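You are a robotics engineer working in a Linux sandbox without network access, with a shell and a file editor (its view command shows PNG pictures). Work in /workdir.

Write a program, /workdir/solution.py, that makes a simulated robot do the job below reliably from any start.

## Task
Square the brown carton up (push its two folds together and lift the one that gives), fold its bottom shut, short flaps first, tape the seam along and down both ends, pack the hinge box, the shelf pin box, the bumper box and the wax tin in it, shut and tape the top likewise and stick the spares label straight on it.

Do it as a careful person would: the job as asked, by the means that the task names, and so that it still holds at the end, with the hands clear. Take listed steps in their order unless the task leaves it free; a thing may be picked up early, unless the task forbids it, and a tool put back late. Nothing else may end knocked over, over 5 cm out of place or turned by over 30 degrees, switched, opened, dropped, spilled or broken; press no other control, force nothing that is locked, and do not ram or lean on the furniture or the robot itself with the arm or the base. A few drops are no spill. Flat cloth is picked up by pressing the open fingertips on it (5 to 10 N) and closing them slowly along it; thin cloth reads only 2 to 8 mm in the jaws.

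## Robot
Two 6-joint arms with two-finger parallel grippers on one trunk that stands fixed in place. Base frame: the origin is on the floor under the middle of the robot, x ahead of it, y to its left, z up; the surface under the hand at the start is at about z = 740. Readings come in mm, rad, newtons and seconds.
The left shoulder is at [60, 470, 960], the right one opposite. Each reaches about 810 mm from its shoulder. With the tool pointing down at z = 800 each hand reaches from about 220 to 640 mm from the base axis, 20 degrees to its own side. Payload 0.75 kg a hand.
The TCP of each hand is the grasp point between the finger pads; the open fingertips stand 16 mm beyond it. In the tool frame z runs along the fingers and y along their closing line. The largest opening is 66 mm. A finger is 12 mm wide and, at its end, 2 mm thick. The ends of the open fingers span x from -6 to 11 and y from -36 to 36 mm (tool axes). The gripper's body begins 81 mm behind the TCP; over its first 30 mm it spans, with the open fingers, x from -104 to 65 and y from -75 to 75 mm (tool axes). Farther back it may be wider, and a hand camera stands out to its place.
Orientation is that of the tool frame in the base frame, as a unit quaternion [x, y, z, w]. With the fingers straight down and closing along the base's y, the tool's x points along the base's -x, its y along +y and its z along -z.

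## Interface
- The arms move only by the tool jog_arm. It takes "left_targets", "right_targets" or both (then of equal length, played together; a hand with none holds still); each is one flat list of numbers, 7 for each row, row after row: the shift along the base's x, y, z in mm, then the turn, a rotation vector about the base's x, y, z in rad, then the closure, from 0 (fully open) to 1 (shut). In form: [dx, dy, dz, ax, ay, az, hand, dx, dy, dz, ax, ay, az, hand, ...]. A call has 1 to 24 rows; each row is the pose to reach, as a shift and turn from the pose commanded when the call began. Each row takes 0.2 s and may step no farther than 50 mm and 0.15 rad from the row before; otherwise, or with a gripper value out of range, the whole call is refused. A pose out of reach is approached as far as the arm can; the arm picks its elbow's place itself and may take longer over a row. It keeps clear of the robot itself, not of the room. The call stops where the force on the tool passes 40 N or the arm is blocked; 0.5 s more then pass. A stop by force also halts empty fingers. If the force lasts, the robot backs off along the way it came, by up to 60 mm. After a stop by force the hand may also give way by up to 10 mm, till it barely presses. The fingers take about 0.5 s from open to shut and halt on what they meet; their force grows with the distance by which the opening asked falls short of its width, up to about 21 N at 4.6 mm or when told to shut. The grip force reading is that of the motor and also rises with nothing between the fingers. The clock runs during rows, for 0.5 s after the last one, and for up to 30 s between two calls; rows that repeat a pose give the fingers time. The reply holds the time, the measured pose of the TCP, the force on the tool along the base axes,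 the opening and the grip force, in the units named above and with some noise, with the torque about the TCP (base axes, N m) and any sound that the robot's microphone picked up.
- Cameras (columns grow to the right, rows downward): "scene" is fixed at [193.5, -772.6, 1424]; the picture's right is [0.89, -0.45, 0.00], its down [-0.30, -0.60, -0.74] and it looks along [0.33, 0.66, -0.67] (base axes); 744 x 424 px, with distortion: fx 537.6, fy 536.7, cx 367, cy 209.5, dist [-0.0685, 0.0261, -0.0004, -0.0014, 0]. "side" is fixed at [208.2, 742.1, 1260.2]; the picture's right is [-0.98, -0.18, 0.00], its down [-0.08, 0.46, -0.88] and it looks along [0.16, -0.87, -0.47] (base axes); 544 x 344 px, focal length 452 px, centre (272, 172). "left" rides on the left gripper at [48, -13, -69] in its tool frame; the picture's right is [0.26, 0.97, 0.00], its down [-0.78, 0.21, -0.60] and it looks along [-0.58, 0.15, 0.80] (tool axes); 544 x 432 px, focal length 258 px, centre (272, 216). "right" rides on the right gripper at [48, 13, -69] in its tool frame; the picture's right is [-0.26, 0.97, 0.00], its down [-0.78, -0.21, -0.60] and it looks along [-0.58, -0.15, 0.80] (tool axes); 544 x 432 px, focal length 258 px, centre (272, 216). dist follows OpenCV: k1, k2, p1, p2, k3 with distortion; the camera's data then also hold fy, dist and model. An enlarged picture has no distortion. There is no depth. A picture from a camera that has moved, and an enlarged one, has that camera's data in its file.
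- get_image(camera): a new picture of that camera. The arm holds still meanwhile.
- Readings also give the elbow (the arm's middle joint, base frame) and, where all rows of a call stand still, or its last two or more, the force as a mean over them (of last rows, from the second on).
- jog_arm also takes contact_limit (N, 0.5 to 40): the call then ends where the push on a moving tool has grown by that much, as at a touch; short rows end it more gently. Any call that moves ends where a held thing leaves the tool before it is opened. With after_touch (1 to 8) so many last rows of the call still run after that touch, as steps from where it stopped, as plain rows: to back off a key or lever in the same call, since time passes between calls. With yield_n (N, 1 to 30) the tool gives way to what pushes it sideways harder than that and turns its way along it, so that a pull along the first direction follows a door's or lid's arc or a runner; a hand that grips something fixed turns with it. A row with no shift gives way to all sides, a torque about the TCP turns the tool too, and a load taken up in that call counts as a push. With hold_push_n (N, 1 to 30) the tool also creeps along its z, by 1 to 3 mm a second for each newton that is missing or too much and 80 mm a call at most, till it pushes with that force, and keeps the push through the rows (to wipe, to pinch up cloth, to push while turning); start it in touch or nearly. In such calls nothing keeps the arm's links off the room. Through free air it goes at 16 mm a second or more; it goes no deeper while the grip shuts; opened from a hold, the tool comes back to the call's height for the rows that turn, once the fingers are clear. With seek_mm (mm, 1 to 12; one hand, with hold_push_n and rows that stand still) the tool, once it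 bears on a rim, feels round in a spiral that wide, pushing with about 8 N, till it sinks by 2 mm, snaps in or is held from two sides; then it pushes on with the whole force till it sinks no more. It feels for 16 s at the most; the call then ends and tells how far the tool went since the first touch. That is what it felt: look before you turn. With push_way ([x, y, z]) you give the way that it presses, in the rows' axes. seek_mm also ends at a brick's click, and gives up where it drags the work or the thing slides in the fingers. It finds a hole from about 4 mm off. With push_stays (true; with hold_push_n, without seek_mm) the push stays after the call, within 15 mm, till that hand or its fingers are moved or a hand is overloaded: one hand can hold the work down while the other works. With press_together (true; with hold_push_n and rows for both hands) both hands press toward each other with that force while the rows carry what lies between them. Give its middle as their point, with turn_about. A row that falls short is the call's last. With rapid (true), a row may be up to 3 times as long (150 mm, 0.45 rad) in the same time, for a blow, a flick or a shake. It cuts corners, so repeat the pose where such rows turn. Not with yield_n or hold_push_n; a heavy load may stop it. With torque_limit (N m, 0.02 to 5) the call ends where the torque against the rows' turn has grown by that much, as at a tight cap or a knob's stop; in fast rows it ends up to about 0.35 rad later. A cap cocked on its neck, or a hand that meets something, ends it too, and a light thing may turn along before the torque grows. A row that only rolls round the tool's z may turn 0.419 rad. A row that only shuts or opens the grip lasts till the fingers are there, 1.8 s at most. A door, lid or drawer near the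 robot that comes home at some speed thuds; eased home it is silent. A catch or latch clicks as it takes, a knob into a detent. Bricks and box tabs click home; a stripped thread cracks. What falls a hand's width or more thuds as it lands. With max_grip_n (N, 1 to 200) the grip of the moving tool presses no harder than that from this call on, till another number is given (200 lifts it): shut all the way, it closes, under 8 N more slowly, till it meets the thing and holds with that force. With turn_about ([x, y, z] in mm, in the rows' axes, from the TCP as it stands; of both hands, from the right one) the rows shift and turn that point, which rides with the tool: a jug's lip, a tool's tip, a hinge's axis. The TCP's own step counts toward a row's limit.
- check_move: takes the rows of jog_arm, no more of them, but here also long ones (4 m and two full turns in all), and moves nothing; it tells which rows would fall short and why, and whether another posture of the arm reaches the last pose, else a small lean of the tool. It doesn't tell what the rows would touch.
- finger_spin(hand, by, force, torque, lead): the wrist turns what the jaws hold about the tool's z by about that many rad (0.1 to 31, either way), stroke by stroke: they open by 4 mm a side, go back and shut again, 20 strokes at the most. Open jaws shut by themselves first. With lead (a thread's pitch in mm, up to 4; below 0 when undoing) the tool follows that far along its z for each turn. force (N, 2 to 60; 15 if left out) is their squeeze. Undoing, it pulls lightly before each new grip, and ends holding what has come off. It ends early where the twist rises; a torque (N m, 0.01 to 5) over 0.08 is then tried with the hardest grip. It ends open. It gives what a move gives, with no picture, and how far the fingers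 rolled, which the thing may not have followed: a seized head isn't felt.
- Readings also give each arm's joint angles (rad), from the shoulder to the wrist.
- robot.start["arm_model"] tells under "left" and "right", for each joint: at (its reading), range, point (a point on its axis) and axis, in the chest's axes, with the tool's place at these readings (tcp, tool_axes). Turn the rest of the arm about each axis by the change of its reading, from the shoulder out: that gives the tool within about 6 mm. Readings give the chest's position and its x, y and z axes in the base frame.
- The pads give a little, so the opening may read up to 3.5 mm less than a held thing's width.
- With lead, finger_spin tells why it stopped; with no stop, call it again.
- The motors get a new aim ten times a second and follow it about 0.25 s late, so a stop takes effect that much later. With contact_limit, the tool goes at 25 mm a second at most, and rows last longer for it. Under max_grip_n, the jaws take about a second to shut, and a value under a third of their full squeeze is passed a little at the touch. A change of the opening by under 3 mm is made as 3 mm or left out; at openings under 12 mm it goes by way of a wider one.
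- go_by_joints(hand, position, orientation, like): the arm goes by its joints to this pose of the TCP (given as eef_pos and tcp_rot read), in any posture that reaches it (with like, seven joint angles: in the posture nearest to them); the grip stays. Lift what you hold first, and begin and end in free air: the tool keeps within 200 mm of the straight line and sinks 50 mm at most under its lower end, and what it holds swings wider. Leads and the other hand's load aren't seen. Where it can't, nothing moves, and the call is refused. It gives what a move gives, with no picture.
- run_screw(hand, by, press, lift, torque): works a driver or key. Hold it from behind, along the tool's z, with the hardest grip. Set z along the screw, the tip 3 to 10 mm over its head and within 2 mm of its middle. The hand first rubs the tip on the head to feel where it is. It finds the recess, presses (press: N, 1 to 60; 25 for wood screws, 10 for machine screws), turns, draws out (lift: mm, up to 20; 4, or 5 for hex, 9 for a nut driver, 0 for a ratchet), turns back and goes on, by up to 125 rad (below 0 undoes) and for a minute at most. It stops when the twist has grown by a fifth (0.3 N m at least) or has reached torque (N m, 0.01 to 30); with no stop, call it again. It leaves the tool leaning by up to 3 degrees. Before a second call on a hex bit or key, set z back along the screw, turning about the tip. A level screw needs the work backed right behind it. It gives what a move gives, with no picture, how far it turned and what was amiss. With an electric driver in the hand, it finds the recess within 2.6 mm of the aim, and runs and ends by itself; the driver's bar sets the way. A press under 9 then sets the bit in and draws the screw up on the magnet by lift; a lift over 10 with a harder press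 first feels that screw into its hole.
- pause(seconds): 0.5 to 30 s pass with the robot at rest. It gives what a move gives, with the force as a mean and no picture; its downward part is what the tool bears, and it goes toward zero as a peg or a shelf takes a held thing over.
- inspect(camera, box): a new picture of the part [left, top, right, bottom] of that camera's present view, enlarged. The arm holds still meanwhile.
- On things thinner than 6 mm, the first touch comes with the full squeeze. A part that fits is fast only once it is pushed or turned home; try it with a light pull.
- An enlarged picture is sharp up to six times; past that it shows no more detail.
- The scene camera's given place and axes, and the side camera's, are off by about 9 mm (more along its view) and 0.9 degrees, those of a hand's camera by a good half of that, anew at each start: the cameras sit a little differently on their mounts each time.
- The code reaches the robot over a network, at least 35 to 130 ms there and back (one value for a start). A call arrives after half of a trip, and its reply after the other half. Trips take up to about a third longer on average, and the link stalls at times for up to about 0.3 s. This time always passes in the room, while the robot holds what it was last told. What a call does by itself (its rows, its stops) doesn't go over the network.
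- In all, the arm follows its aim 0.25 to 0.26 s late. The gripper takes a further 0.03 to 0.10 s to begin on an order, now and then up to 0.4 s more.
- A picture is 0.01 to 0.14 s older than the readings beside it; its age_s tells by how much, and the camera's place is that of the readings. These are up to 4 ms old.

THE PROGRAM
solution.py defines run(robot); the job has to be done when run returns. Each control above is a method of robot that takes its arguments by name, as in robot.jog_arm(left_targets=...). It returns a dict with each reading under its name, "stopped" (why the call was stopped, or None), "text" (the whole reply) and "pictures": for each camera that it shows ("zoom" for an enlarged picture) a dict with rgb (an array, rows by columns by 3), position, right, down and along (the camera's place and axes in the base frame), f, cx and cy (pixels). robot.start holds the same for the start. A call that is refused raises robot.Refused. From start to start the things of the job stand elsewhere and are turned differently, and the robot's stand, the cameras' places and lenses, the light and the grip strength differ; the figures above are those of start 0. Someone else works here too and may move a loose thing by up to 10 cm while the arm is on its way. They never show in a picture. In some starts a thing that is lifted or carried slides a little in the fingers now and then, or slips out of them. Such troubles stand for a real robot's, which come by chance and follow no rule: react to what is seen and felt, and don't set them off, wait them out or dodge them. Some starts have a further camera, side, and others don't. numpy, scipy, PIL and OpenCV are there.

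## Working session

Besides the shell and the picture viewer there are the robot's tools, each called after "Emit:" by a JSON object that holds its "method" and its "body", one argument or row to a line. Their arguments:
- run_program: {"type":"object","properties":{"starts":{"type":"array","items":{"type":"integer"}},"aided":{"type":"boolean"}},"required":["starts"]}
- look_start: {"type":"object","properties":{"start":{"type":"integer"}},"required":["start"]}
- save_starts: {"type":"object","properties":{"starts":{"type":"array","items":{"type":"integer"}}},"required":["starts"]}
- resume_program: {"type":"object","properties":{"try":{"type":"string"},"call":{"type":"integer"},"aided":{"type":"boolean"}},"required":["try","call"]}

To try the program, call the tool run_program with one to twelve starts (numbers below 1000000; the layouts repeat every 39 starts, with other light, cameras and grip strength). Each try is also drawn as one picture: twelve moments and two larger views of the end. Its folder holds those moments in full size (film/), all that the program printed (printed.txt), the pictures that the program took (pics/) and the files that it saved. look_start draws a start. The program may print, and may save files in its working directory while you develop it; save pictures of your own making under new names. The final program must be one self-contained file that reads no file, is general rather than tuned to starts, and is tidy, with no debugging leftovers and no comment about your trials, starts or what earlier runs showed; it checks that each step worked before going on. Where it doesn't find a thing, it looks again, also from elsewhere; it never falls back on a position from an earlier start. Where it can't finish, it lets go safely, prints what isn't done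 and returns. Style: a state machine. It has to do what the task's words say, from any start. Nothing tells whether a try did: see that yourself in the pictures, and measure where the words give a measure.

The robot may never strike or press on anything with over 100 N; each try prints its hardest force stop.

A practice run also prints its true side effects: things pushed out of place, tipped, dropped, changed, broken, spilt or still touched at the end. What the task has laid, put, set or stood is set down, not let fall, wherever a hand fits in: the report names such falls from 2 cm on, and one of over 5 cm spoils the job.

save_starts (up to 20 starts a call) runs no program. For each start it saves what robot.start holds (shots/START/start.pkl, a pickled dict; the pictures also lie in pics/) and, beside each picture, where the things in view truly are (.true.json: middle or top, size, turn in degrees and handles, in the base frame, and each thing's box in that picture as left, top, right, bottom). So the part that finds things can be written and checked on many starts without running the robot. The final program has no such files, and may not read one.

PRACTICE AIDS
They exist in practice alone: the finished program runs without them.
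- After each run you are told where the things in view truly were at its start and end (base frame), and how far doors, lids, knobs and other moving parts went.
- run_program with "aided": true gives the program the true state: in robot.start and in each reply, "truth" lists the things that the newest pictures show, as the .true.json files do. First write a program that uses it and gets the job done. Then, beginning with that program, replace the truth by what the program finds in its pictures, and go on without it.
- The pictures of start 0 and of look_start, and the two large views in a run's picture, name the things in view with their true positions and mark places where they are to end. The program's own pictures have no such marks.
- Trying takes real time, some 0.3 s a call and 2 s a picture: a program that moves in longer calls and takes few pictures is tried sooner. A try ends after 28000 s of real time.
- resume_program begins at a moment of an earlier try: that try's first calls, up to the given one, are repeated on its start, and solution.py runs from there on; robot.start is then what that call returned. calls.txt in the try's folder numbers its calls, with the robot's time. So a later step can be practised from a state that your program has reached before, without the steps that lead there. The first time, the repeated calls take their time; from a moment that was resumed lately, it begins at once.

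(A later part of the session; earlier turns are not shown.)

```bash
cd /workdir && cat src/f_erect.py
```

```text
# ------------------------------------------- squaring the carton, turning it

class Squaring(namedtuple("Squaring", "origin axes x shift flip slant")):
    """The hands' poses while the flat carton opens to an angle: the left one blocks a fold, the right one lifts the other.

    They meet the folds at x, and take the carton to the right by shift."""

    TILT = 18

    def point(self, angle, y, z):
        return self.origin + self.axes @ vec(self.x, y - self.shift * np.clip((angle - 50) / 35, 0, 1), z)

    def lifter(self, angle, out=0, up=0, depth=None):
        """One fingertip reaches below the top of the fold by depth; by default so far that the other comes to bear."""
        cos, sin = np.cos(np.radians(angle)), np.sin(np.radians(angle))
        depth = depth or np.interp(angle, (70, 84), (16, 20.4))
        y = -35 - 171 * cos - 3.7 * sin + depth * min(np.tan(np.radians(self.TILT)), cos / sin)
        return tip_at(self.point(angle, y - out, 7 + 170 * sin - depth + up),
                      self.axes @ rx(self.TILT) @ rz(90 - 90 * self.flip) @ DOWN, 3.5, -33 * self.flip)

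    def blocker(self, angle, out=0, up=0):
        azimuth, tilt = self.slant
        return tip_at(self.point(angle, 204 + out, 13 * np.sin(np.radians(tilt)) + up),
                      lean(self.axes @ rz(azimuth) @ EY, tilt) @ rz(180))


class Erecting(Preparing):
    """The states that square the carton up, stand it on an end, spin it and roll it over."""

    def lay_out(self):
        """Choose where the carton is to be squared up and where it is to stand."""
        self.station = self.choose_station(-150)
        moves = sorted(corners(np.arange(-90, 91, 15), np.arange(-30, 106, 15), (0,)), key=np.linalg.norm)
        fixed = [TRUNK, *self.feeder.boxes(), *self.gun.boxes()]
        best = -np.inf, None
        for move in moves:
            place = self.flat.place + move
            if move.any() and distances(self.flat.boxes(place)[0].points(25), fixed).min() < 12:
                continue
            mark = self.plan_squaring(place, fixed)[0] - np.linalg.norm(move) / 300
            if mark > best[0]:
                best = mark, place
            if best[0] > 0.8 - np.linalg.norm(move) / 300:
                break
        self.bench = best[1]
        return self.clear

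    def choose_station(self, y):
        """A place near this y at which the carton has room to spin."""
        wish = vec(np.clip(self.table.front + 110, 350, 385), y)
        places = corners(wish[0] + np.arange(-15, 16, 5), y + np.arange(-60, 61, 5), (TABLE + 20,))
        room = distances(places[:, None] + drum(0, 0, 152, (0,)), [*self.feeder.boxes(), *self.gun.boxes()]).min(1)
        return places[np.argmax(10 * np.minimum(room, 22) - np.linalg.norm(places[:, :2] - wish, axis=1)), :2]

    def see_carton(self, hands=HANDS):
        """Look at the carton from both sides and bring what is known of it up to date."""
        guesses = [self.carton, *filter(None, [self.former])]
        for tilts, turns in (((45, 35, 55), (10, 30, -10, 50)), ((30, 20), (50, 70, 30))):
            sights = {h: [(SIDE[h] * (90 + turn_), tilt) for turn_ in turns for tilt in tilts] for h in hands}
            views = self.look(self.carton.pose()[0] + 20 * EZ, 400, sights)
            fits = [copy.copy(guess) for guess in guesses]
            marks = [guess.refit(views, self.table, list(guess.place + corners((0, -50, 50), (0, -50, 50), (0,)))) for guess in fits]
            if max(marks) > 0.6:
                vars(self.carton).update(vars(fits[np.argmax(marks)]))
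                self.former, self.marks = None, marks
                return views
        raise Failure("the carton is not as it should be")

    def see_flat(self):
        centre = self.flat.pose()[0]
        views = self.look(centre, 400, {h: [(SIDE[h] * (90 + a), tilt) for tilt in (35, 45) for a in (10, 30, 50)] for h in HANDS})
        if not (self.flat.refit(views) or self.flat.search(views, self.table)):
            self.find(self.flat)

    def drag(self):
        """Slide the flat carton under the fingertips to where it can be squared up."""
        self.see_flat()
        move = (self.bench - self.flat.place) * (1, 1, 0)
        if np.linalg.norm(move) < 10:
            return self.crack
        centre, axes = self.flat.pose()

        def way(option):
            touch = tip_at(centre + axes @ vec(0, 5, 13), axes @ rz(option[0]) @ lean(-EX, option[1]), 3.5)
            return {RIGHT: [shifted(touch, 40 * EZ), touch, shifted(touch, move), shifted(touch, move + 40 * EZ)]}

        option, postures = self.choose(itertools.product((90, 45, 0, 135), (0, 8)), way, self.obstacles(self.flat), 0)
        above, touch, there, off = way(option)[RIGHT]
        self.travel(postures, 0)
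        self.place({RIGHT: shifted(touch, 8 * EZ)})
        self.move({RIGHT: [touch]}, 8, {RIGHT: [ZERO, -8 * EZ]})
        self.move({RIGHT: [there]}, 10, {RIGHT: -8 * EZ + 4 * unit(move)})
        self.move({RIGHT: [off]}, 15)
        self.flat.place = self.bench
        return self.drag

    def plan_squaring(self, place, boxes, angle=2):
        """The mark of the best way to square the carton up at a place, that way, and the postures to begin in."""
        origin, axes = self.flat.pose(place)
        tube = Carton()
        for shift in (0, 30, 60, 90, 120):
            tube.place, tube.shear = vec(*(origin + axes @ vec(0, 146 - shift, 0))[:2], place[2]), 135
            if min(distances(box.points(30), boxes).min() for box in tube.boxes()) > 12:
                break
        best = -np.inf, None, None
        for x in (-10, -25, 8):
            lifts = []
            for flip in (1, -1):
                plan = Squaring(origin, axes, x, shift, flip, None)
                way = [plan.lifter(angle, 12, 50), plan.lifter(angle, 12, 4), *map(plan.lifter, np.linspace(angle + 8, 135, 6))]
                lifts.append((*self.rate(RIGHT, way, boxes, 0), plan))
            lift_mark, lift, plan = max(lifts, key=lambda result: result[0])
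            if lift_mark <= best[0]:
                continue
            for slant in ((0, 25), (20, 25), (0, 30), (20, 30), (35, 30), (20, 35), (35, 35)):
                plan = plan._replace(slant=slant)
                mark, block = self.rate(LEFT, [plan.blocker(0, 8, 50), plan.blocker(0, 8), plan.blocker(90)], boxes, 1)
                if min(lift_mark, mark) > max(best[0], -0.3):
                    best = min(lift_mark, mark), plan, {LEFT: block[0], RIGHT: lift[0]}
                if best[0] > 0.8:
                    return best
        return best

    def reach_folds(self, angle):
        """Set the left fingertips on the table beside one fold, with the right hand over the other."""
        _, plan, postures = self.plan_squaring(self.flat.place if angle == 2 else self.bench,
                                               self.obstacles(self.flat, self.carton), angle)
        if not plan:
            raise Failure("the hands cannot get at the carton's folds")
        self.arms[LEFT].grip, self.arms[RIGHT].grip = 1, 0
        self.travel(postures)
        self.place({LEFT: plan.blocker(0, 8, 6), RIGHT: plan.lifter(angle, 12, 9 if angle == 2 else 0)})
        self.move({LEFT: [plan.blocker(0, 8)]}, 4, {LEFT: [ZERO, -8 * EZ]})
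        return plan

    def push_folds(self, plan, stages, up=0, depth=None):
        """Go through stages: angle, gap, push along the carton, and how hard the left and the right hand press down."""
        along = plan.axes[:, 1]
        return self.move({LEFT: [plan.blocker(a, gap) for a, gap, *_ in stages[1:]],
                          RIGHT: [plan.lifter(a, gap, up, depth) for a, gap, *_ in stages[1:]]}, 7,
                         {LEFT: [-f * along - z * EZ for *_, f, z, _ in stages], RIGHT: [f * along - z * EZ for *_, f, _, z in stages]})

    def crack(self):
        """Push the folds together and lift the one that gives. Lying flat, it gives only to a push at mid thickness."""
        plan = self.reach_folds(2)
        self.move({RIGHT: [plan.lifter(2, 12, 0, 12)]}, 4, {RIGHT: [ZERO, -5 * EZ]})
        up = self.pose(RIGHT)[0][2] - self.arms[RIGHT].aim[0][2] + (0, -1.5, 1.5, -3, 0.7)[self.failures["crack"] % 5]
        self.place({RIGHT: plan.lifter(2, 8, up, 3.5)}, 1, 3)
        give = max(abs(np.diff([arm.lead(arm.q, k * plan.axes[:, 1])[0] for k in (0, 1)])[0]) for arm in self.arms.values())
        push = min(16, 0.105 / give)
        stages = [(2, 8, 0, 8, 0), *((2, 0, f, 10, 0) for f in np.linspace(2, push, 5))]
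        stopped = self.push_folds(plan, stages, up, 3.5)
        span = apart(*map(self.pose, HANDS))[0]
        stages = [stages[-1], *((a, 0, push, 10, 0) for a in (6, 10, 16)), (22, 0, 0.8 * push, 8, 0), (30, 0, 0.6 * push, 6, 0)]
        opened = not (stopped or self.push_folds(plan, stages, up, 3.5)) and 8 < span - apart(*map(self.pose, HANDS))[0] < 24
        stages = [stages[-1], *((a, 0, 7, 5, 0) for a in (40, 50, 60, 50, 40))] if opened else [(30, 0, 0, 3, 0)]
        self.push_folds(plan, [*stages, (30, 0, 3, 3, 0), *((a, 4, 0, 2, 0) for a in (22, 12, 5)[:1 if opened else 3])], up, 3.5)
        self.move({h: [shifted(self.pose(h), SIDE[h] * 20 * plan.axes[:, 1] + z * EZ) for z in (3, 60)] for h in HANDS})
        if not opened:
            raise Failure("the carton does not open")
        self.carton.place, self.carton.shear, self.flat.place = self.flat.place, 16, None
        return self.assess

    def square(self):
        """Push on, and bend the walls so far past square that they spring back to square."""
        carton = self.carton
        self.bench = carton.place - rz(carton.place[2]) @ vec(0, 84 - 85 * np.cos(np.radians(carton.shear)), 0)
        plan = self.reach_folds(carton.shear)
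        angles = np.linspace(carton.shear, 82, 8)
        self.push_folds(plan, [(angles[0], 8, 0, 8, 0), *((a, 0, 7, 5, 0) for a in angles), (87, 0, 6, 3, 7), (92, 0, 6, 3, 15)])
        self.move({LEFT: [plan.blocker(90, 25, 25), plan.blocker(90, 90, 90), plan.blocker(90, 170, 200)]})
        self.move({RIGHT: [plan.lifter(a) for a in range(99, 135, 7)]}, 10, {RIGHT: 5 * plan.axes[:, 1] - 14 * EZ})
        self.wait(10)
        self.move({RIGHT: [plan.lifter(a, 0, 4) for a in range(127, 70, -7)]}, 12, free=False)
        self.move({RIGHT: [plan.lifter(72, 15, 20), plan.lifter(72, 20, 70)]})
        carton.place, carton.shear = vec(*plan.point(90, 75, 0)[:2], carton.place[2]), 86
        return self.assess

    def spin(self):
        """Give the standing carton half a turn: two fingertips push opposite walls, in two strokes."""
        carton = self.carton
        strokes = ((carton.place, vec(*self.station, -90), 89, 90), (vec(*self.station, 0), vec(*self.station, -90), 124, 60))
        height = carton.pose()[0][2] + 30

        def ways(style, stroke):
            start, end, half, arm = stroke

            def at(h, k, out=0, up=0):
                x, y, yaw = start + k * (end - start)
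                point = vec(x, y, height + up) + SIDE[h] * rz(yaw) @ vec(-half - out - np.interp(yaw, (-45, 0), (0, 8)), arm, 0)
                return tip_at(point, lean(rz(style[h][0]) @ EY * SIDE[h], style[h][1]), -3)

            return {h: [at(h, 0, 20, 65), at(h, 0, 18), *(at(h, k / 9) for k in range(10)), at(h, 1, 20), at(h, 1, 20, 65)]
                    for h in HANDS}

        style, postures = {}, {}
        for h in HANDS:
            options = itertools.product((2 - 6 * SIDE[h], -12 * SIDE[h], 8 * SIDE[h]), (50, 42, 58, 35))
            style[h], posture = self.choose(options, lambda o: {h: sum((ways(dict.fromkeys(HANDS, o), s)[h] for s in strokes), [])},
                                            self.obstacles(carton), 1)
            postures |= posture
        self.travel(postures, 1)
        for stroke in strokes:
            way = ways(style, stroke)
            self.move({h: way[h][:1] for h in HANDS})
            self.place({h: way[h][1] for h in HANDS}, 3)
            self.move({h: way[h][2:-1] for h in HANDS}, 12)
            self.move({h: way[h][-1:] for h in HANDS})
        carton.place, self.silent = vec(*self.station, 0), self.silent[::-1]
        return self.assess

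    def roll(self):
        """Clamp the carton by its ends and roll it away from the robot, so that its open end faces the robot."""
        carton = self.carton
        start, fixed = carton.place, self.obstacles(carton)

        def pose(goal, angle, lift=0):
            x, y, yaw = start + angle / 90 * (goal - start)
            t = np.radians(angle)
            return vec(x, y, TABLE + 89 * np.sin(t) + 136 * np.cos(t) + lift), rz(yaw) @ ry(angle)

        def at(h, option, angle, lift=0, out=0):
            goal, twist, slant = option
            back = SIDE[h] * EY
            return held(pose(goal, angle, lift), tip_at(vec(-30, 0, 0) + (124 + out) * back, ry(-twist) @ lean(back, slant), -6))

        def ways(option):
            return {h: [shifted(at(h, option, 0, 0, 30), 60 * EZ), at(h, option, 0, 0, 14), *(at(h, option, a, 14) for a in (0, 30, 60, 90)),
                        at(h, option, 90, -2, 22), shifted(at(h, option, 90, 0, 40), 90 * EZ)] for h in HANDS}

        def room(goal):
            body = Box.spanning((-89, 89), (-124, 124), (-136, 53)).points(30)
            return min(distances(p + body @ R.T, fixed).min() for p, R in (pose(goal, a) for a in (30, 60, 90)))

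        def ease(goal):
            rolled.place = goal
            return min(self.plan_standing(rolled, station)[0], 0.8)

        rolled, station = Carton(), self.choose_station(-190)
        rolled.floored = True
        goals = [goal for goal in corners((460, 435, 410), start[1] + vec(0, -25, 25), (0,)) if room(goal) > 10]
        goals = sorted(goals, key=ease, reverse=True)[:3]
        option, postures = self.choose(((goal, twist, slant) for slant in (76, 72) for goal in goals for twist in (45, 60, 30)),
                                       ways, fixed, 0)

        def squeeze(stages, step):
            self.move({h: [at(h, option, *stage[:3]) for stage in stages[1:]] for h in HANDS}, step,
                      {h: [-SIDE[h] * f * EY + 0.6 * (lift > 0) * EZ for _, lift, _, f in stages] for h in HANDS})

        self.travel(postures, 0)
        self.place({h: way[1] for h, way in ways(option).items()})
        squeeze([(0, 0, 0, f) for f in (0, 0, 3, 6, 9)], 6)
        squeeze([(a, 14, 0, 9) for a in (0, *range(0, 91, 10))], 15)
        squeeze([(90, 14, 0, 9), *((90, -2, out, f) for out, f in ((0, 9), (0, 6.5), (0, 4), (0, 2), (0, 0), (3, 0), (8, 0), (22, 0)))], 6)
        self.former, self.station, rolled.place = copy.copy(carton), station, option[0]
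        vars(carton).update(vars(rolled))
        self.move({h: way[-1:] for h, way in ways(option).items()})
        return self.assess

    def plan_standing(self, carton, station):
        """The mark of the best way to pinch a lying carton's upper flap and swing it up, that way, and the posture to begin in."""
        start, yaw, shear = carton.pose()[0], carton.place[2], np.radians(carton.shear)
        rise, boxes = 52.5 if carton.floored else 136, self.obstacles(self.carton)
        best = -np.inf, None, None
        for skew, y, flip in itertools.product((25, 40, 10, 55), (0, -25), (1, -1)):
            def at(angle, lift=0, depth=115):
                k, t = angle / 90, np.radians(angle)
                centre = vec(*(start[:2] + k * (station - start[:2])), TABLE + 89 * np.cos(t) + rise * np.sin(t) + lift)
                hold = vec(86.5 * np.sin(shear), y - 86.5 * np.cos(shear), depth), frame(rx(skew) @ -EZ, flip * EX)
                return held((centre, rz(yaw * (1 - k)) @ ry(angle - 90)), hold)

            way = [at(0, depth=170), at(0), *(at(a, 22) for a in range(10, 81, 10)), at(90, 14), at(90), at(90, depth=175)]
            mark, Q = self.rate(RIGHT, way, boxes, 0.3)
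            if mark > best[0]:
                best = mark, way, Q[0]
            if mark > 0.85:
                break
        return best

    def stand(self):
        """Pinch the upper flap of the lying carton and swing it up, so that the carton stands on its other end."""
        carton, arm = self.carton, self.arms[RIGHT]
        mark, way, posture = self.plan_standing(carton, self.station)
        if mark < -0.1:
            raise Failure("the hand cannot get at the carton's upper flap")
        before, grasp, *swing, down, off = way
        self.park(LEFT)
        self.travel({RIGHT: posture}, 0.3)
        self.place({RIGHT: before})
        self.place({RIGHT: grasp}, step=20)
        self.grip({RIGHT: 1})
        self.former, arm.load = copy.copy(carton), 1.2 * EZ
        carton.lying, carton.place = False, vec(*self.station, 0)
        self.move({RIGHT: [*swing, down]}, 15)
        arm.load = ZERO
        self.grip({RIGHT: 0.5})
        self.move({RIGHT: [off]})
        return self.assess
```

```bash
cd /workdir && cat src/g_close.py src/h_tape.py
```

```text
# ------------------------------------------------------ folding the flaps shut

class Folding(Erecting):
    """The states that move the flaps of the end that is up."""

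    def short_flap(self, hand, angle, slant, off=0):
        """The hand's pose as it bends its short flap to an angle, and the way that it pushes."""
        axes, cos, sin = self.carton.pose()[1], np.cos(np.radians(angle)), np.sin(np.radians(angle))
        side = SIDE[hand] * axes[:, 1]
        out = cos * side + sin * EZ
        tip = self.carton.point(0, SIDE[hand] * 122, 46) + 50 * (cos * EZ - sin * side) + (3 + off) * out
        R = lean(side, np.interp(angle, (0, 90, 150), (slant, 35, 16)))
        return tip_at(tip, R, np.interp(angle, (20, 60), (-6, 10))), -out

    def short_angle(self, hand):
        """How far the hand's fingertips have bent their short flap."""
        (p, R), (centre, axes) = self.pose(hand), self.carton.pose()
        _, y, z = (p + R @ vec(10, 0, 16) - centre) @ axes
        return np.degrees(np.arctan2(122 - SIDE[hand] * y, z - 46)) + 3

    def fold_short(self):
        """Bend both short flaps so far in that they spring back to level."""
        wanted = 150 + 4 * self.failures["fold_long"]

        def ways(slant, angles=range(0, 160, 26)):
            return {h: [shifted(self.short_flap(h, 0, slant, 40)[0], 60 * EZ), self.short_flap(h, 0, slant, 14)[0],
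                        *(self.short_flap(h, a, slant)[0] for a in angles)] for h in HANDS}

        def bend(start, end):
            steps = {h: [self.short_flap(h, a, slant) for a in np.linspace(start[h], end[h], 12)] for h in HANDS}
            self.move({h: [pose for pose, _ in steps[h][1:]] for h in HANDS}, 12,
                      {h: [3.5 * (end[h] > start[h]) * way for _, way in steps[h]] for h in HANDS})

        slant, postures = self.choose((50, 42, 58, 35), ways, self.obstacles(self.carton), 0.85)
        self.travel(postures, 0.85)
        self.place({h: way[1] for h, way in ways(slant).items()}, 3)
        ends = dict.fromkeys(HANDS, wanted + 3)
        bend(dict.fromkeys(HANDS, 0), ends)
        if min(map(self.short_angle, HANDS)) < wanted:
            starts, ends = ends, {h: ends[h] + np.clip(wanted + 2 - self.short_angle(h), 0.1, 15) for h in HANDS}
            bend(starts, ends)
        reached = min(map(self.short_angle, HANDS))
        self.wait(10)
        bend(ends, dict.fromkeys(HANDS, 60))
        self.move({h: [shifted(self.arms[h].aim, SIDE[h] * 50 * EY + 70 * EZ)] for h in HANDS})
        if reached < wanted - 8:
            raise Failure("a short flap does not go in far enough")
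        self.carton.short = vec(90, 90)
        return self.assess

    def long_flap(self, hand, angle, style, off=0):
        """The hand's pose as it bends its long flap to an angle, and the force that this takes."""
        far, slant, skew = style
        axes, t = self.carton.pose()[1], np.radians(angle)
        cos, sin, side = np.cos(t), np.sin(t), (1 if hand == far else -1) * axes[:, 0]
        reach, skew = np.interp(angle, (0, 60, 90), (74, 70, 62)), np.radians(np.interp(angle, (0, 45, 90), (skew, 20, 8)))
        if angle < 0:  # under the edge of a flap that leans out
            x, z = 94 - 85 * sin + off, 39.5 + 85 * cos
        else:
            x, z = 87 - reach * sin + (2 + off + 5 * cos) * cos, 50.5 + reach * cos + (2 + off) * sin
        R = lean(np.sin(skew) * side + SIDE[hand] * np.cos(skew) * axes[:, 1], slant)
        force = np.interp(angle, (0, 60, 90), (3, 4, 9)) * (-cos * side - sin * EZ)
        return tip_at(self.carton.point(0, 0, z) + x * side, R, np.interp(angle, (20, 60), (3, 10))), force

    def flare(self):
        """Bend both long flaps out, so that a hand finds room in the mouth."""
        carton = self.carton
        angles = np.linspace(0, 85, 12)

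        def at(h, style, angle, off=0, up=0):
            far, slant, y = style
            axes, cos, sin = carton.pose()[1], np.cos(np.radians(angle)), np.sin(np.radians(angle))
            side = (1 if h == far else -1) * axes[:, 0]
            inward = sin * EZ - cos * side
            tip = carton.point(0, SIDE[h] * y, 50.5 + up) + 87 * side + 68 * (sin * side + cos * EZ) + (2 + off + 6 * cos) * inward
            return tip_at(tip, lean(SIDE[h] * axes[:, 1], slant), np.interp(angle, (20, 60), (3, 10))), -3 * inward

        def ways(style):
            return {h: [at(h, style, 0, 14, 60)[0], at(h, style, 0, 14)[0], *(at(h, style, a)[0] for a in angles[::2]),
                        at(h, style, 85)[0]] for h in HANDS}

        styles = [(far, slant, y) for y in (10, 35) for slant in (35, 45, 25) for far in (RIGHT, LEFT)]
        style, postures = self.choose(styles, ways, [*self.obstacles(carton), *carton.boxes()[6:]], 0.85)
        self.travel(postures, 0.85)
        self.place({h: way[1] for h, way in ways(style).items()}, 3)
        self.move({h: [at(h, style, a)[0] for a in angles] for h in HANDS}, 12,
                  {h: [ZERO, *(at(h, style, a)[1] for a in angles)] for h in HANDS})
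        self.wait(10)
        self.move({h: [*(at(h, style, a)[0] for a in (70, 55, 40)), at(h, style, 35, 15, 60)[0]] for h in HANDS}, 15, free=False)
        carton.long = vec(-50, -50)
        return self.assess

    def on_seam(self, hand, x, y, z=0):
        """The hand's pose with its fingertips on the shut flaps."""
        return tip_at(self.carton.point(x, y, 52.5 + z), lean(SIDE[hand] * self.carton.pose()[1][:, 1], 55))

    def fold_long(self):
        """Fold both long flaps down, and leave the left hand astride the seam."""
        first = min(self.carton.long.min() - 12, 0) if self.carton.long.min() < -8 else 0
        angles = np.linspace(first, 90, int((90 - first) / 7.5) + 1)

        def ways(style):
            return {h: [shifted(self.long_flap(h, first, style, 20)[0], 60 * EZ), self.long_flap(h, first, style, 12)[0],
                        *(self.long_flap(h, a, style)[0] for a in (*angles[::3], 90))] for h in HANDS}

        styles = [(far, slant, skew) for skew in (28, 15) for slant in (55, 63, 45) for far in (RIGHT, LEFT)]
        style, postures = self.choose(styles, ways, self.obstacles(self.carton), 0.85)
        self.travel(postures, 0.85)
        self.place({h: way[1] for h, way in ways(style).items()}, 3)
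        for part in (angles[angles < 48], angles[angles > 40]):
            steps = {h: [self.long_flap(h, a, style) for a in part] for h in HANDS}
            stopped = self.move({h: [pose for pose, _ in steps[h][1:]] for h in HANDS}, 12,
                                {h: [force for _, force in steps[h]] for h in HANDS})
            if stopped or max(apart(self.pose(h), self.arms[h].aim)[0] for h in HANDS) > 24:
                self.move({h: [self.long_flap(h, a, style, 12)[0] for a in (min(part[-1] - 40, 45), 0)] for h in HANDS}, 12, free=False)
                self.carton.short = vec(75, 75)
                raise Failure("the long flaps jam")
        side = 1 if style[0] == RIGHT else -1
        self.move({LEFT: [self.on_seam(LEFT, -28 * side, 40)], RIGHT: [self.on_seam(RIGHT, 28 * side, -30)]}, 12,
                  {LEFT: -8 * EZ, RIGHT: -10 * EZ})
        self.arms[LEFT].grip = 0
        self.move({LEFT: [self.on_seam(LEFT, 0, 50)]}, 10, {LEFT: -7 * EZ})
        self.move({LEFT: [self.on_seam(LEFT, 0, 55)]}, 6, {LEFT: -18 * EZ})
        self.move({RIGHT: [self.on_seam(RIGHT, 30 * side, -40, 25), self.on_seam(RIGHT, 30 * side, -130, 110)]})
        self.carton.long, self.tape[:], self.silent[:] = vec(90, 90), False, 0
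        return self.fetch_gun


# --------------------------------------------------------------------- taping

class Taping(Folding):
    """The states that lay the tape. A strip runs up the right wall and past the middle of the seam."""

    def hold_seam(self):
        """Set the left hand astride the seam."""
        way = [self.on_seam(LEFT, 0, 85, 70), self.on_seam(LEFT, 0, 55, 8), self.on_seam(LEFT, 0, 55)]
        self.travel(self.choose([0], lambda _: {LEFT: way})[1], 0)
        self.place({LEFT: way[1]}, 3)
        self.move({LEFT: way[2:]}, 4, {LEFT: [ZERO, -18 * EZ]})
        return self.fetch_gun

    def gun_swung(self, place, pitch, hold, lift=0):
        """The hand's pose as the gun is tipped up on its nose at a place."""
        nose = held(self.gun.pose(place), (Gun.NOSE, np.eye(3)))
        point = Gun.GRIP + pitch / hold[3] * (hold[:3] - Gun.GRIP)
        return held(held(shifted(nose, lift * EZ), (-ry(pitch) @ Gun.NOSE, ry(pitch))), self.gun.hand((*point, pitch)))

    def fetch_gun(self):
        """Take the gun by its handle. Its nose stays down as it is lifted, so it swings in the jaws."""
        gun, arm = self.gun, self.arms[RIGHT]
        self.see_carton([RIGHT])
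        if self.carton.long.min() < 82:
            raise Failure("the long flaps are not held down")

        def way(twist):
            poses = [self.gun_swung(gun.place, pitch, Gun.HOLD) for pitch in (0, 12, 25, 37, 50)]
            poses = [shifted(poses[0], 150 * EZ), shifted(poses[0], 45 * EZ), *poses, shifted(poses[-1], 60 * EZ)]
            return {RIGHT: [(p, rz(twist) @ R) for p, R in poses]}

        for _ in range(3):
            twist, postures = self.choose((0, 4, -4, 8, -8), way, self.obstacles(gun), 0.1)
            self.travel(postures, 0.1)
            if self.confirm(gun, self.view(RIGHT)):
                break
        else:
            raise Failure("the tape gun does not stay in its place")
        if gun.home is None or np.linalg.norm((gun.place - gun.home)[:2]) > 30:
            gun.home = gun.place
        high, above, grasp, *up = way(twist)[RIGHT]
        self.place({RIGHT: above})
        self.place({RIGHT: grasp}, 2, 1, step=15)
        self.grip({RIGHT: 1})
        if not 16 < self.opening(RIGHT) < 27:
            self.grip({RIGHT: 0})
            self.move({RIGHT: [high]})
            raise Failure("the tape gun is not in the grip")
        gun.place, gun.hold, arm.load = None, Gun.HOLD, 3 * EZ
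        self.move({RIGHT: up}, 18)
        return self.lay_tape

    def check_gun(self):
        """Bring up to date how the gun sits in the jaws."""
        if not (16 < self.opening(RIGHT) < 27 and self.gun.refit_hold(self.view(RIGHT))):
            raise Failure("the tape gun has left the grip")
        p, R = self.gun.hand()
        self.arms[RIGHT].carried = (np.vstack([box.points(35) for box in self.gun.bulk[1:]]) - p) @ R

    def roller_at(self, y, z, slant=None):
        """The hand's pose with the roller at y and so high over the flaps; at the wall the gun lies as level as the table allows."""
        roller = self.carton.point(0, y, 52.5 + z)
        if slant is None:
            slant = min(78, 60.2 + np.degrees(np.arcsin(np.clip((roller[2] - TABLE - 57) / 120, -1, 1))))
        R = self.carton.pose()[1] @ rx(slant) @ np.column_stack([-EZ, -EY, -EX])
        return held((roller - R @ Gun.ROLLER, R), self.gun.hand())

    def press_on(self, pieces, way, forces):
        """Press the roller on one piece after another, at two spots and ever harder until tape is heard to come off.

        Between the pieces it is eased, as rolling under load drags the carton along."""
        for i, spots in pieces.items():
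            for force, spot in itertools.product(forces, spots):
                self.move({RIGHT: [shifted(spot, -3 * way), spot, spot]}, 4, {RIGHT: np.outer((0, 0, 0.6, 1), force * way)})
                if self.heard("rip"):
                    forces = [f for f in forces if f >= force - 2]
                    break
            else:
                self.silent[i] += 1

    def lay_tape(self):
        carton, at, toward = self.carton, self.roller_at, self.carton.pose()[1][:, 1]
        bare = {i: piece for i, piece in enumerate(Carton.PIECES[:10]) if not self.tape[i]}
        wall, seam = {i: z for i, (_, z) in bare.items() if z}, {i: y for i, (y, z) in bare.items() if not z}
        self.check_gun()
        way = [at(-215, 30, 45), at(-175, -42), at(-136, -42), at(-136, -10), at(-112, 28, 15), at(14, 13, 15)]
        self.travel(self.choose([0], lambda _: {RIGHT: way}, [TRUNK])[1])
        self.move({LEFT: [self.on_seam(LEFT, 0, 55, -2)]}, 1, {LEFT: -24 * EZ})
        if wall:
            self.check_gun()
            self.move({RIGHT: [at(-175, min(wall.values()))]}, 20)
            self.place({RIGHT: at(-146, min(wall.values()))})
            self.press_on({i: [at(-136, z), at(-136, z + 5)] for i, z in wall.items()}, toward, (4.5, 6, 7.5))
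            carton.place[:2] += toward[:2] * np.clip((self.pose(RIGHT)[0] - self.arms[RIGHT].aim[0]) @ toward - 1, 0, 20)
            self.move({RIGHT: [at(-152, max(wall.values()) + 5), at(-150, 0), at(-140, 30, 45)]}, 15)
        if seam:
            self.move({RIGHT: [at(min(seam.values()), 30, 15)]}, 15)
            self.check_gun()
            self.place({RIGHT: at(min(seam.values()) - 2, 21, 15)}, step=5)
            self.press_on({i: [at(y - 2, 13, 15), at(y + 5, 13, 15)] for i, y in seam.items()}, -EZ, (6, 8, 10, 13))
            self.move({RIGHT: [shifted(self.pose(RIGHT), 30 * EZ), at(-20, 140, 15)]}, 22)
        self.move({RIGHT: [at(-200, 100, 15)]}, 25)
        return self.return_gun

    def return_gun(self):
        """Set the gun's nose down, and lay it over on its side where it was."""
        gun, arm = self.gun, self.arms[RIGHT]
        self.check_gun()

        def way(twist):
            place, swing = gun.home + vec(0, 0, twist), gun.hold[3]
            return {RIGHT: [self.gun_swung(place, swing, gun.hold, 70),
                            *(self.gun_swung(place, k * swing, gun.hold) for k in (1, 0.75, 0.5, 0.25, 0))]}

        twist, postures = self.choose((0, 4, -4, 8, -8), way, [TRUNK])
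        self.travel(postures)
        self.check_gun()
        self.move({RIGHT: way(twist)[RIGHT][1:]}, 15, free=False)
        gun.place, gun.hold, arm.load, arm.carried = gun.home + vec(0, 0, twist), None, ZERO, arm.carried[:0]
        self.move({RIGHT: [arm.aim]}, free=False)
        self.grip({RIGHT: 0.2})
        self.move({RIGHT: [shifted(arm.aim, 150 * EZ)]})
        self.confirm(gun, self.view(RIGHT))
        self.move({LEFT: [self.on_seam(LEFT, 0, 57, 20), self.on_seam(LEFT, 0, 120, 90)]}, 15)
        return self.assess
```

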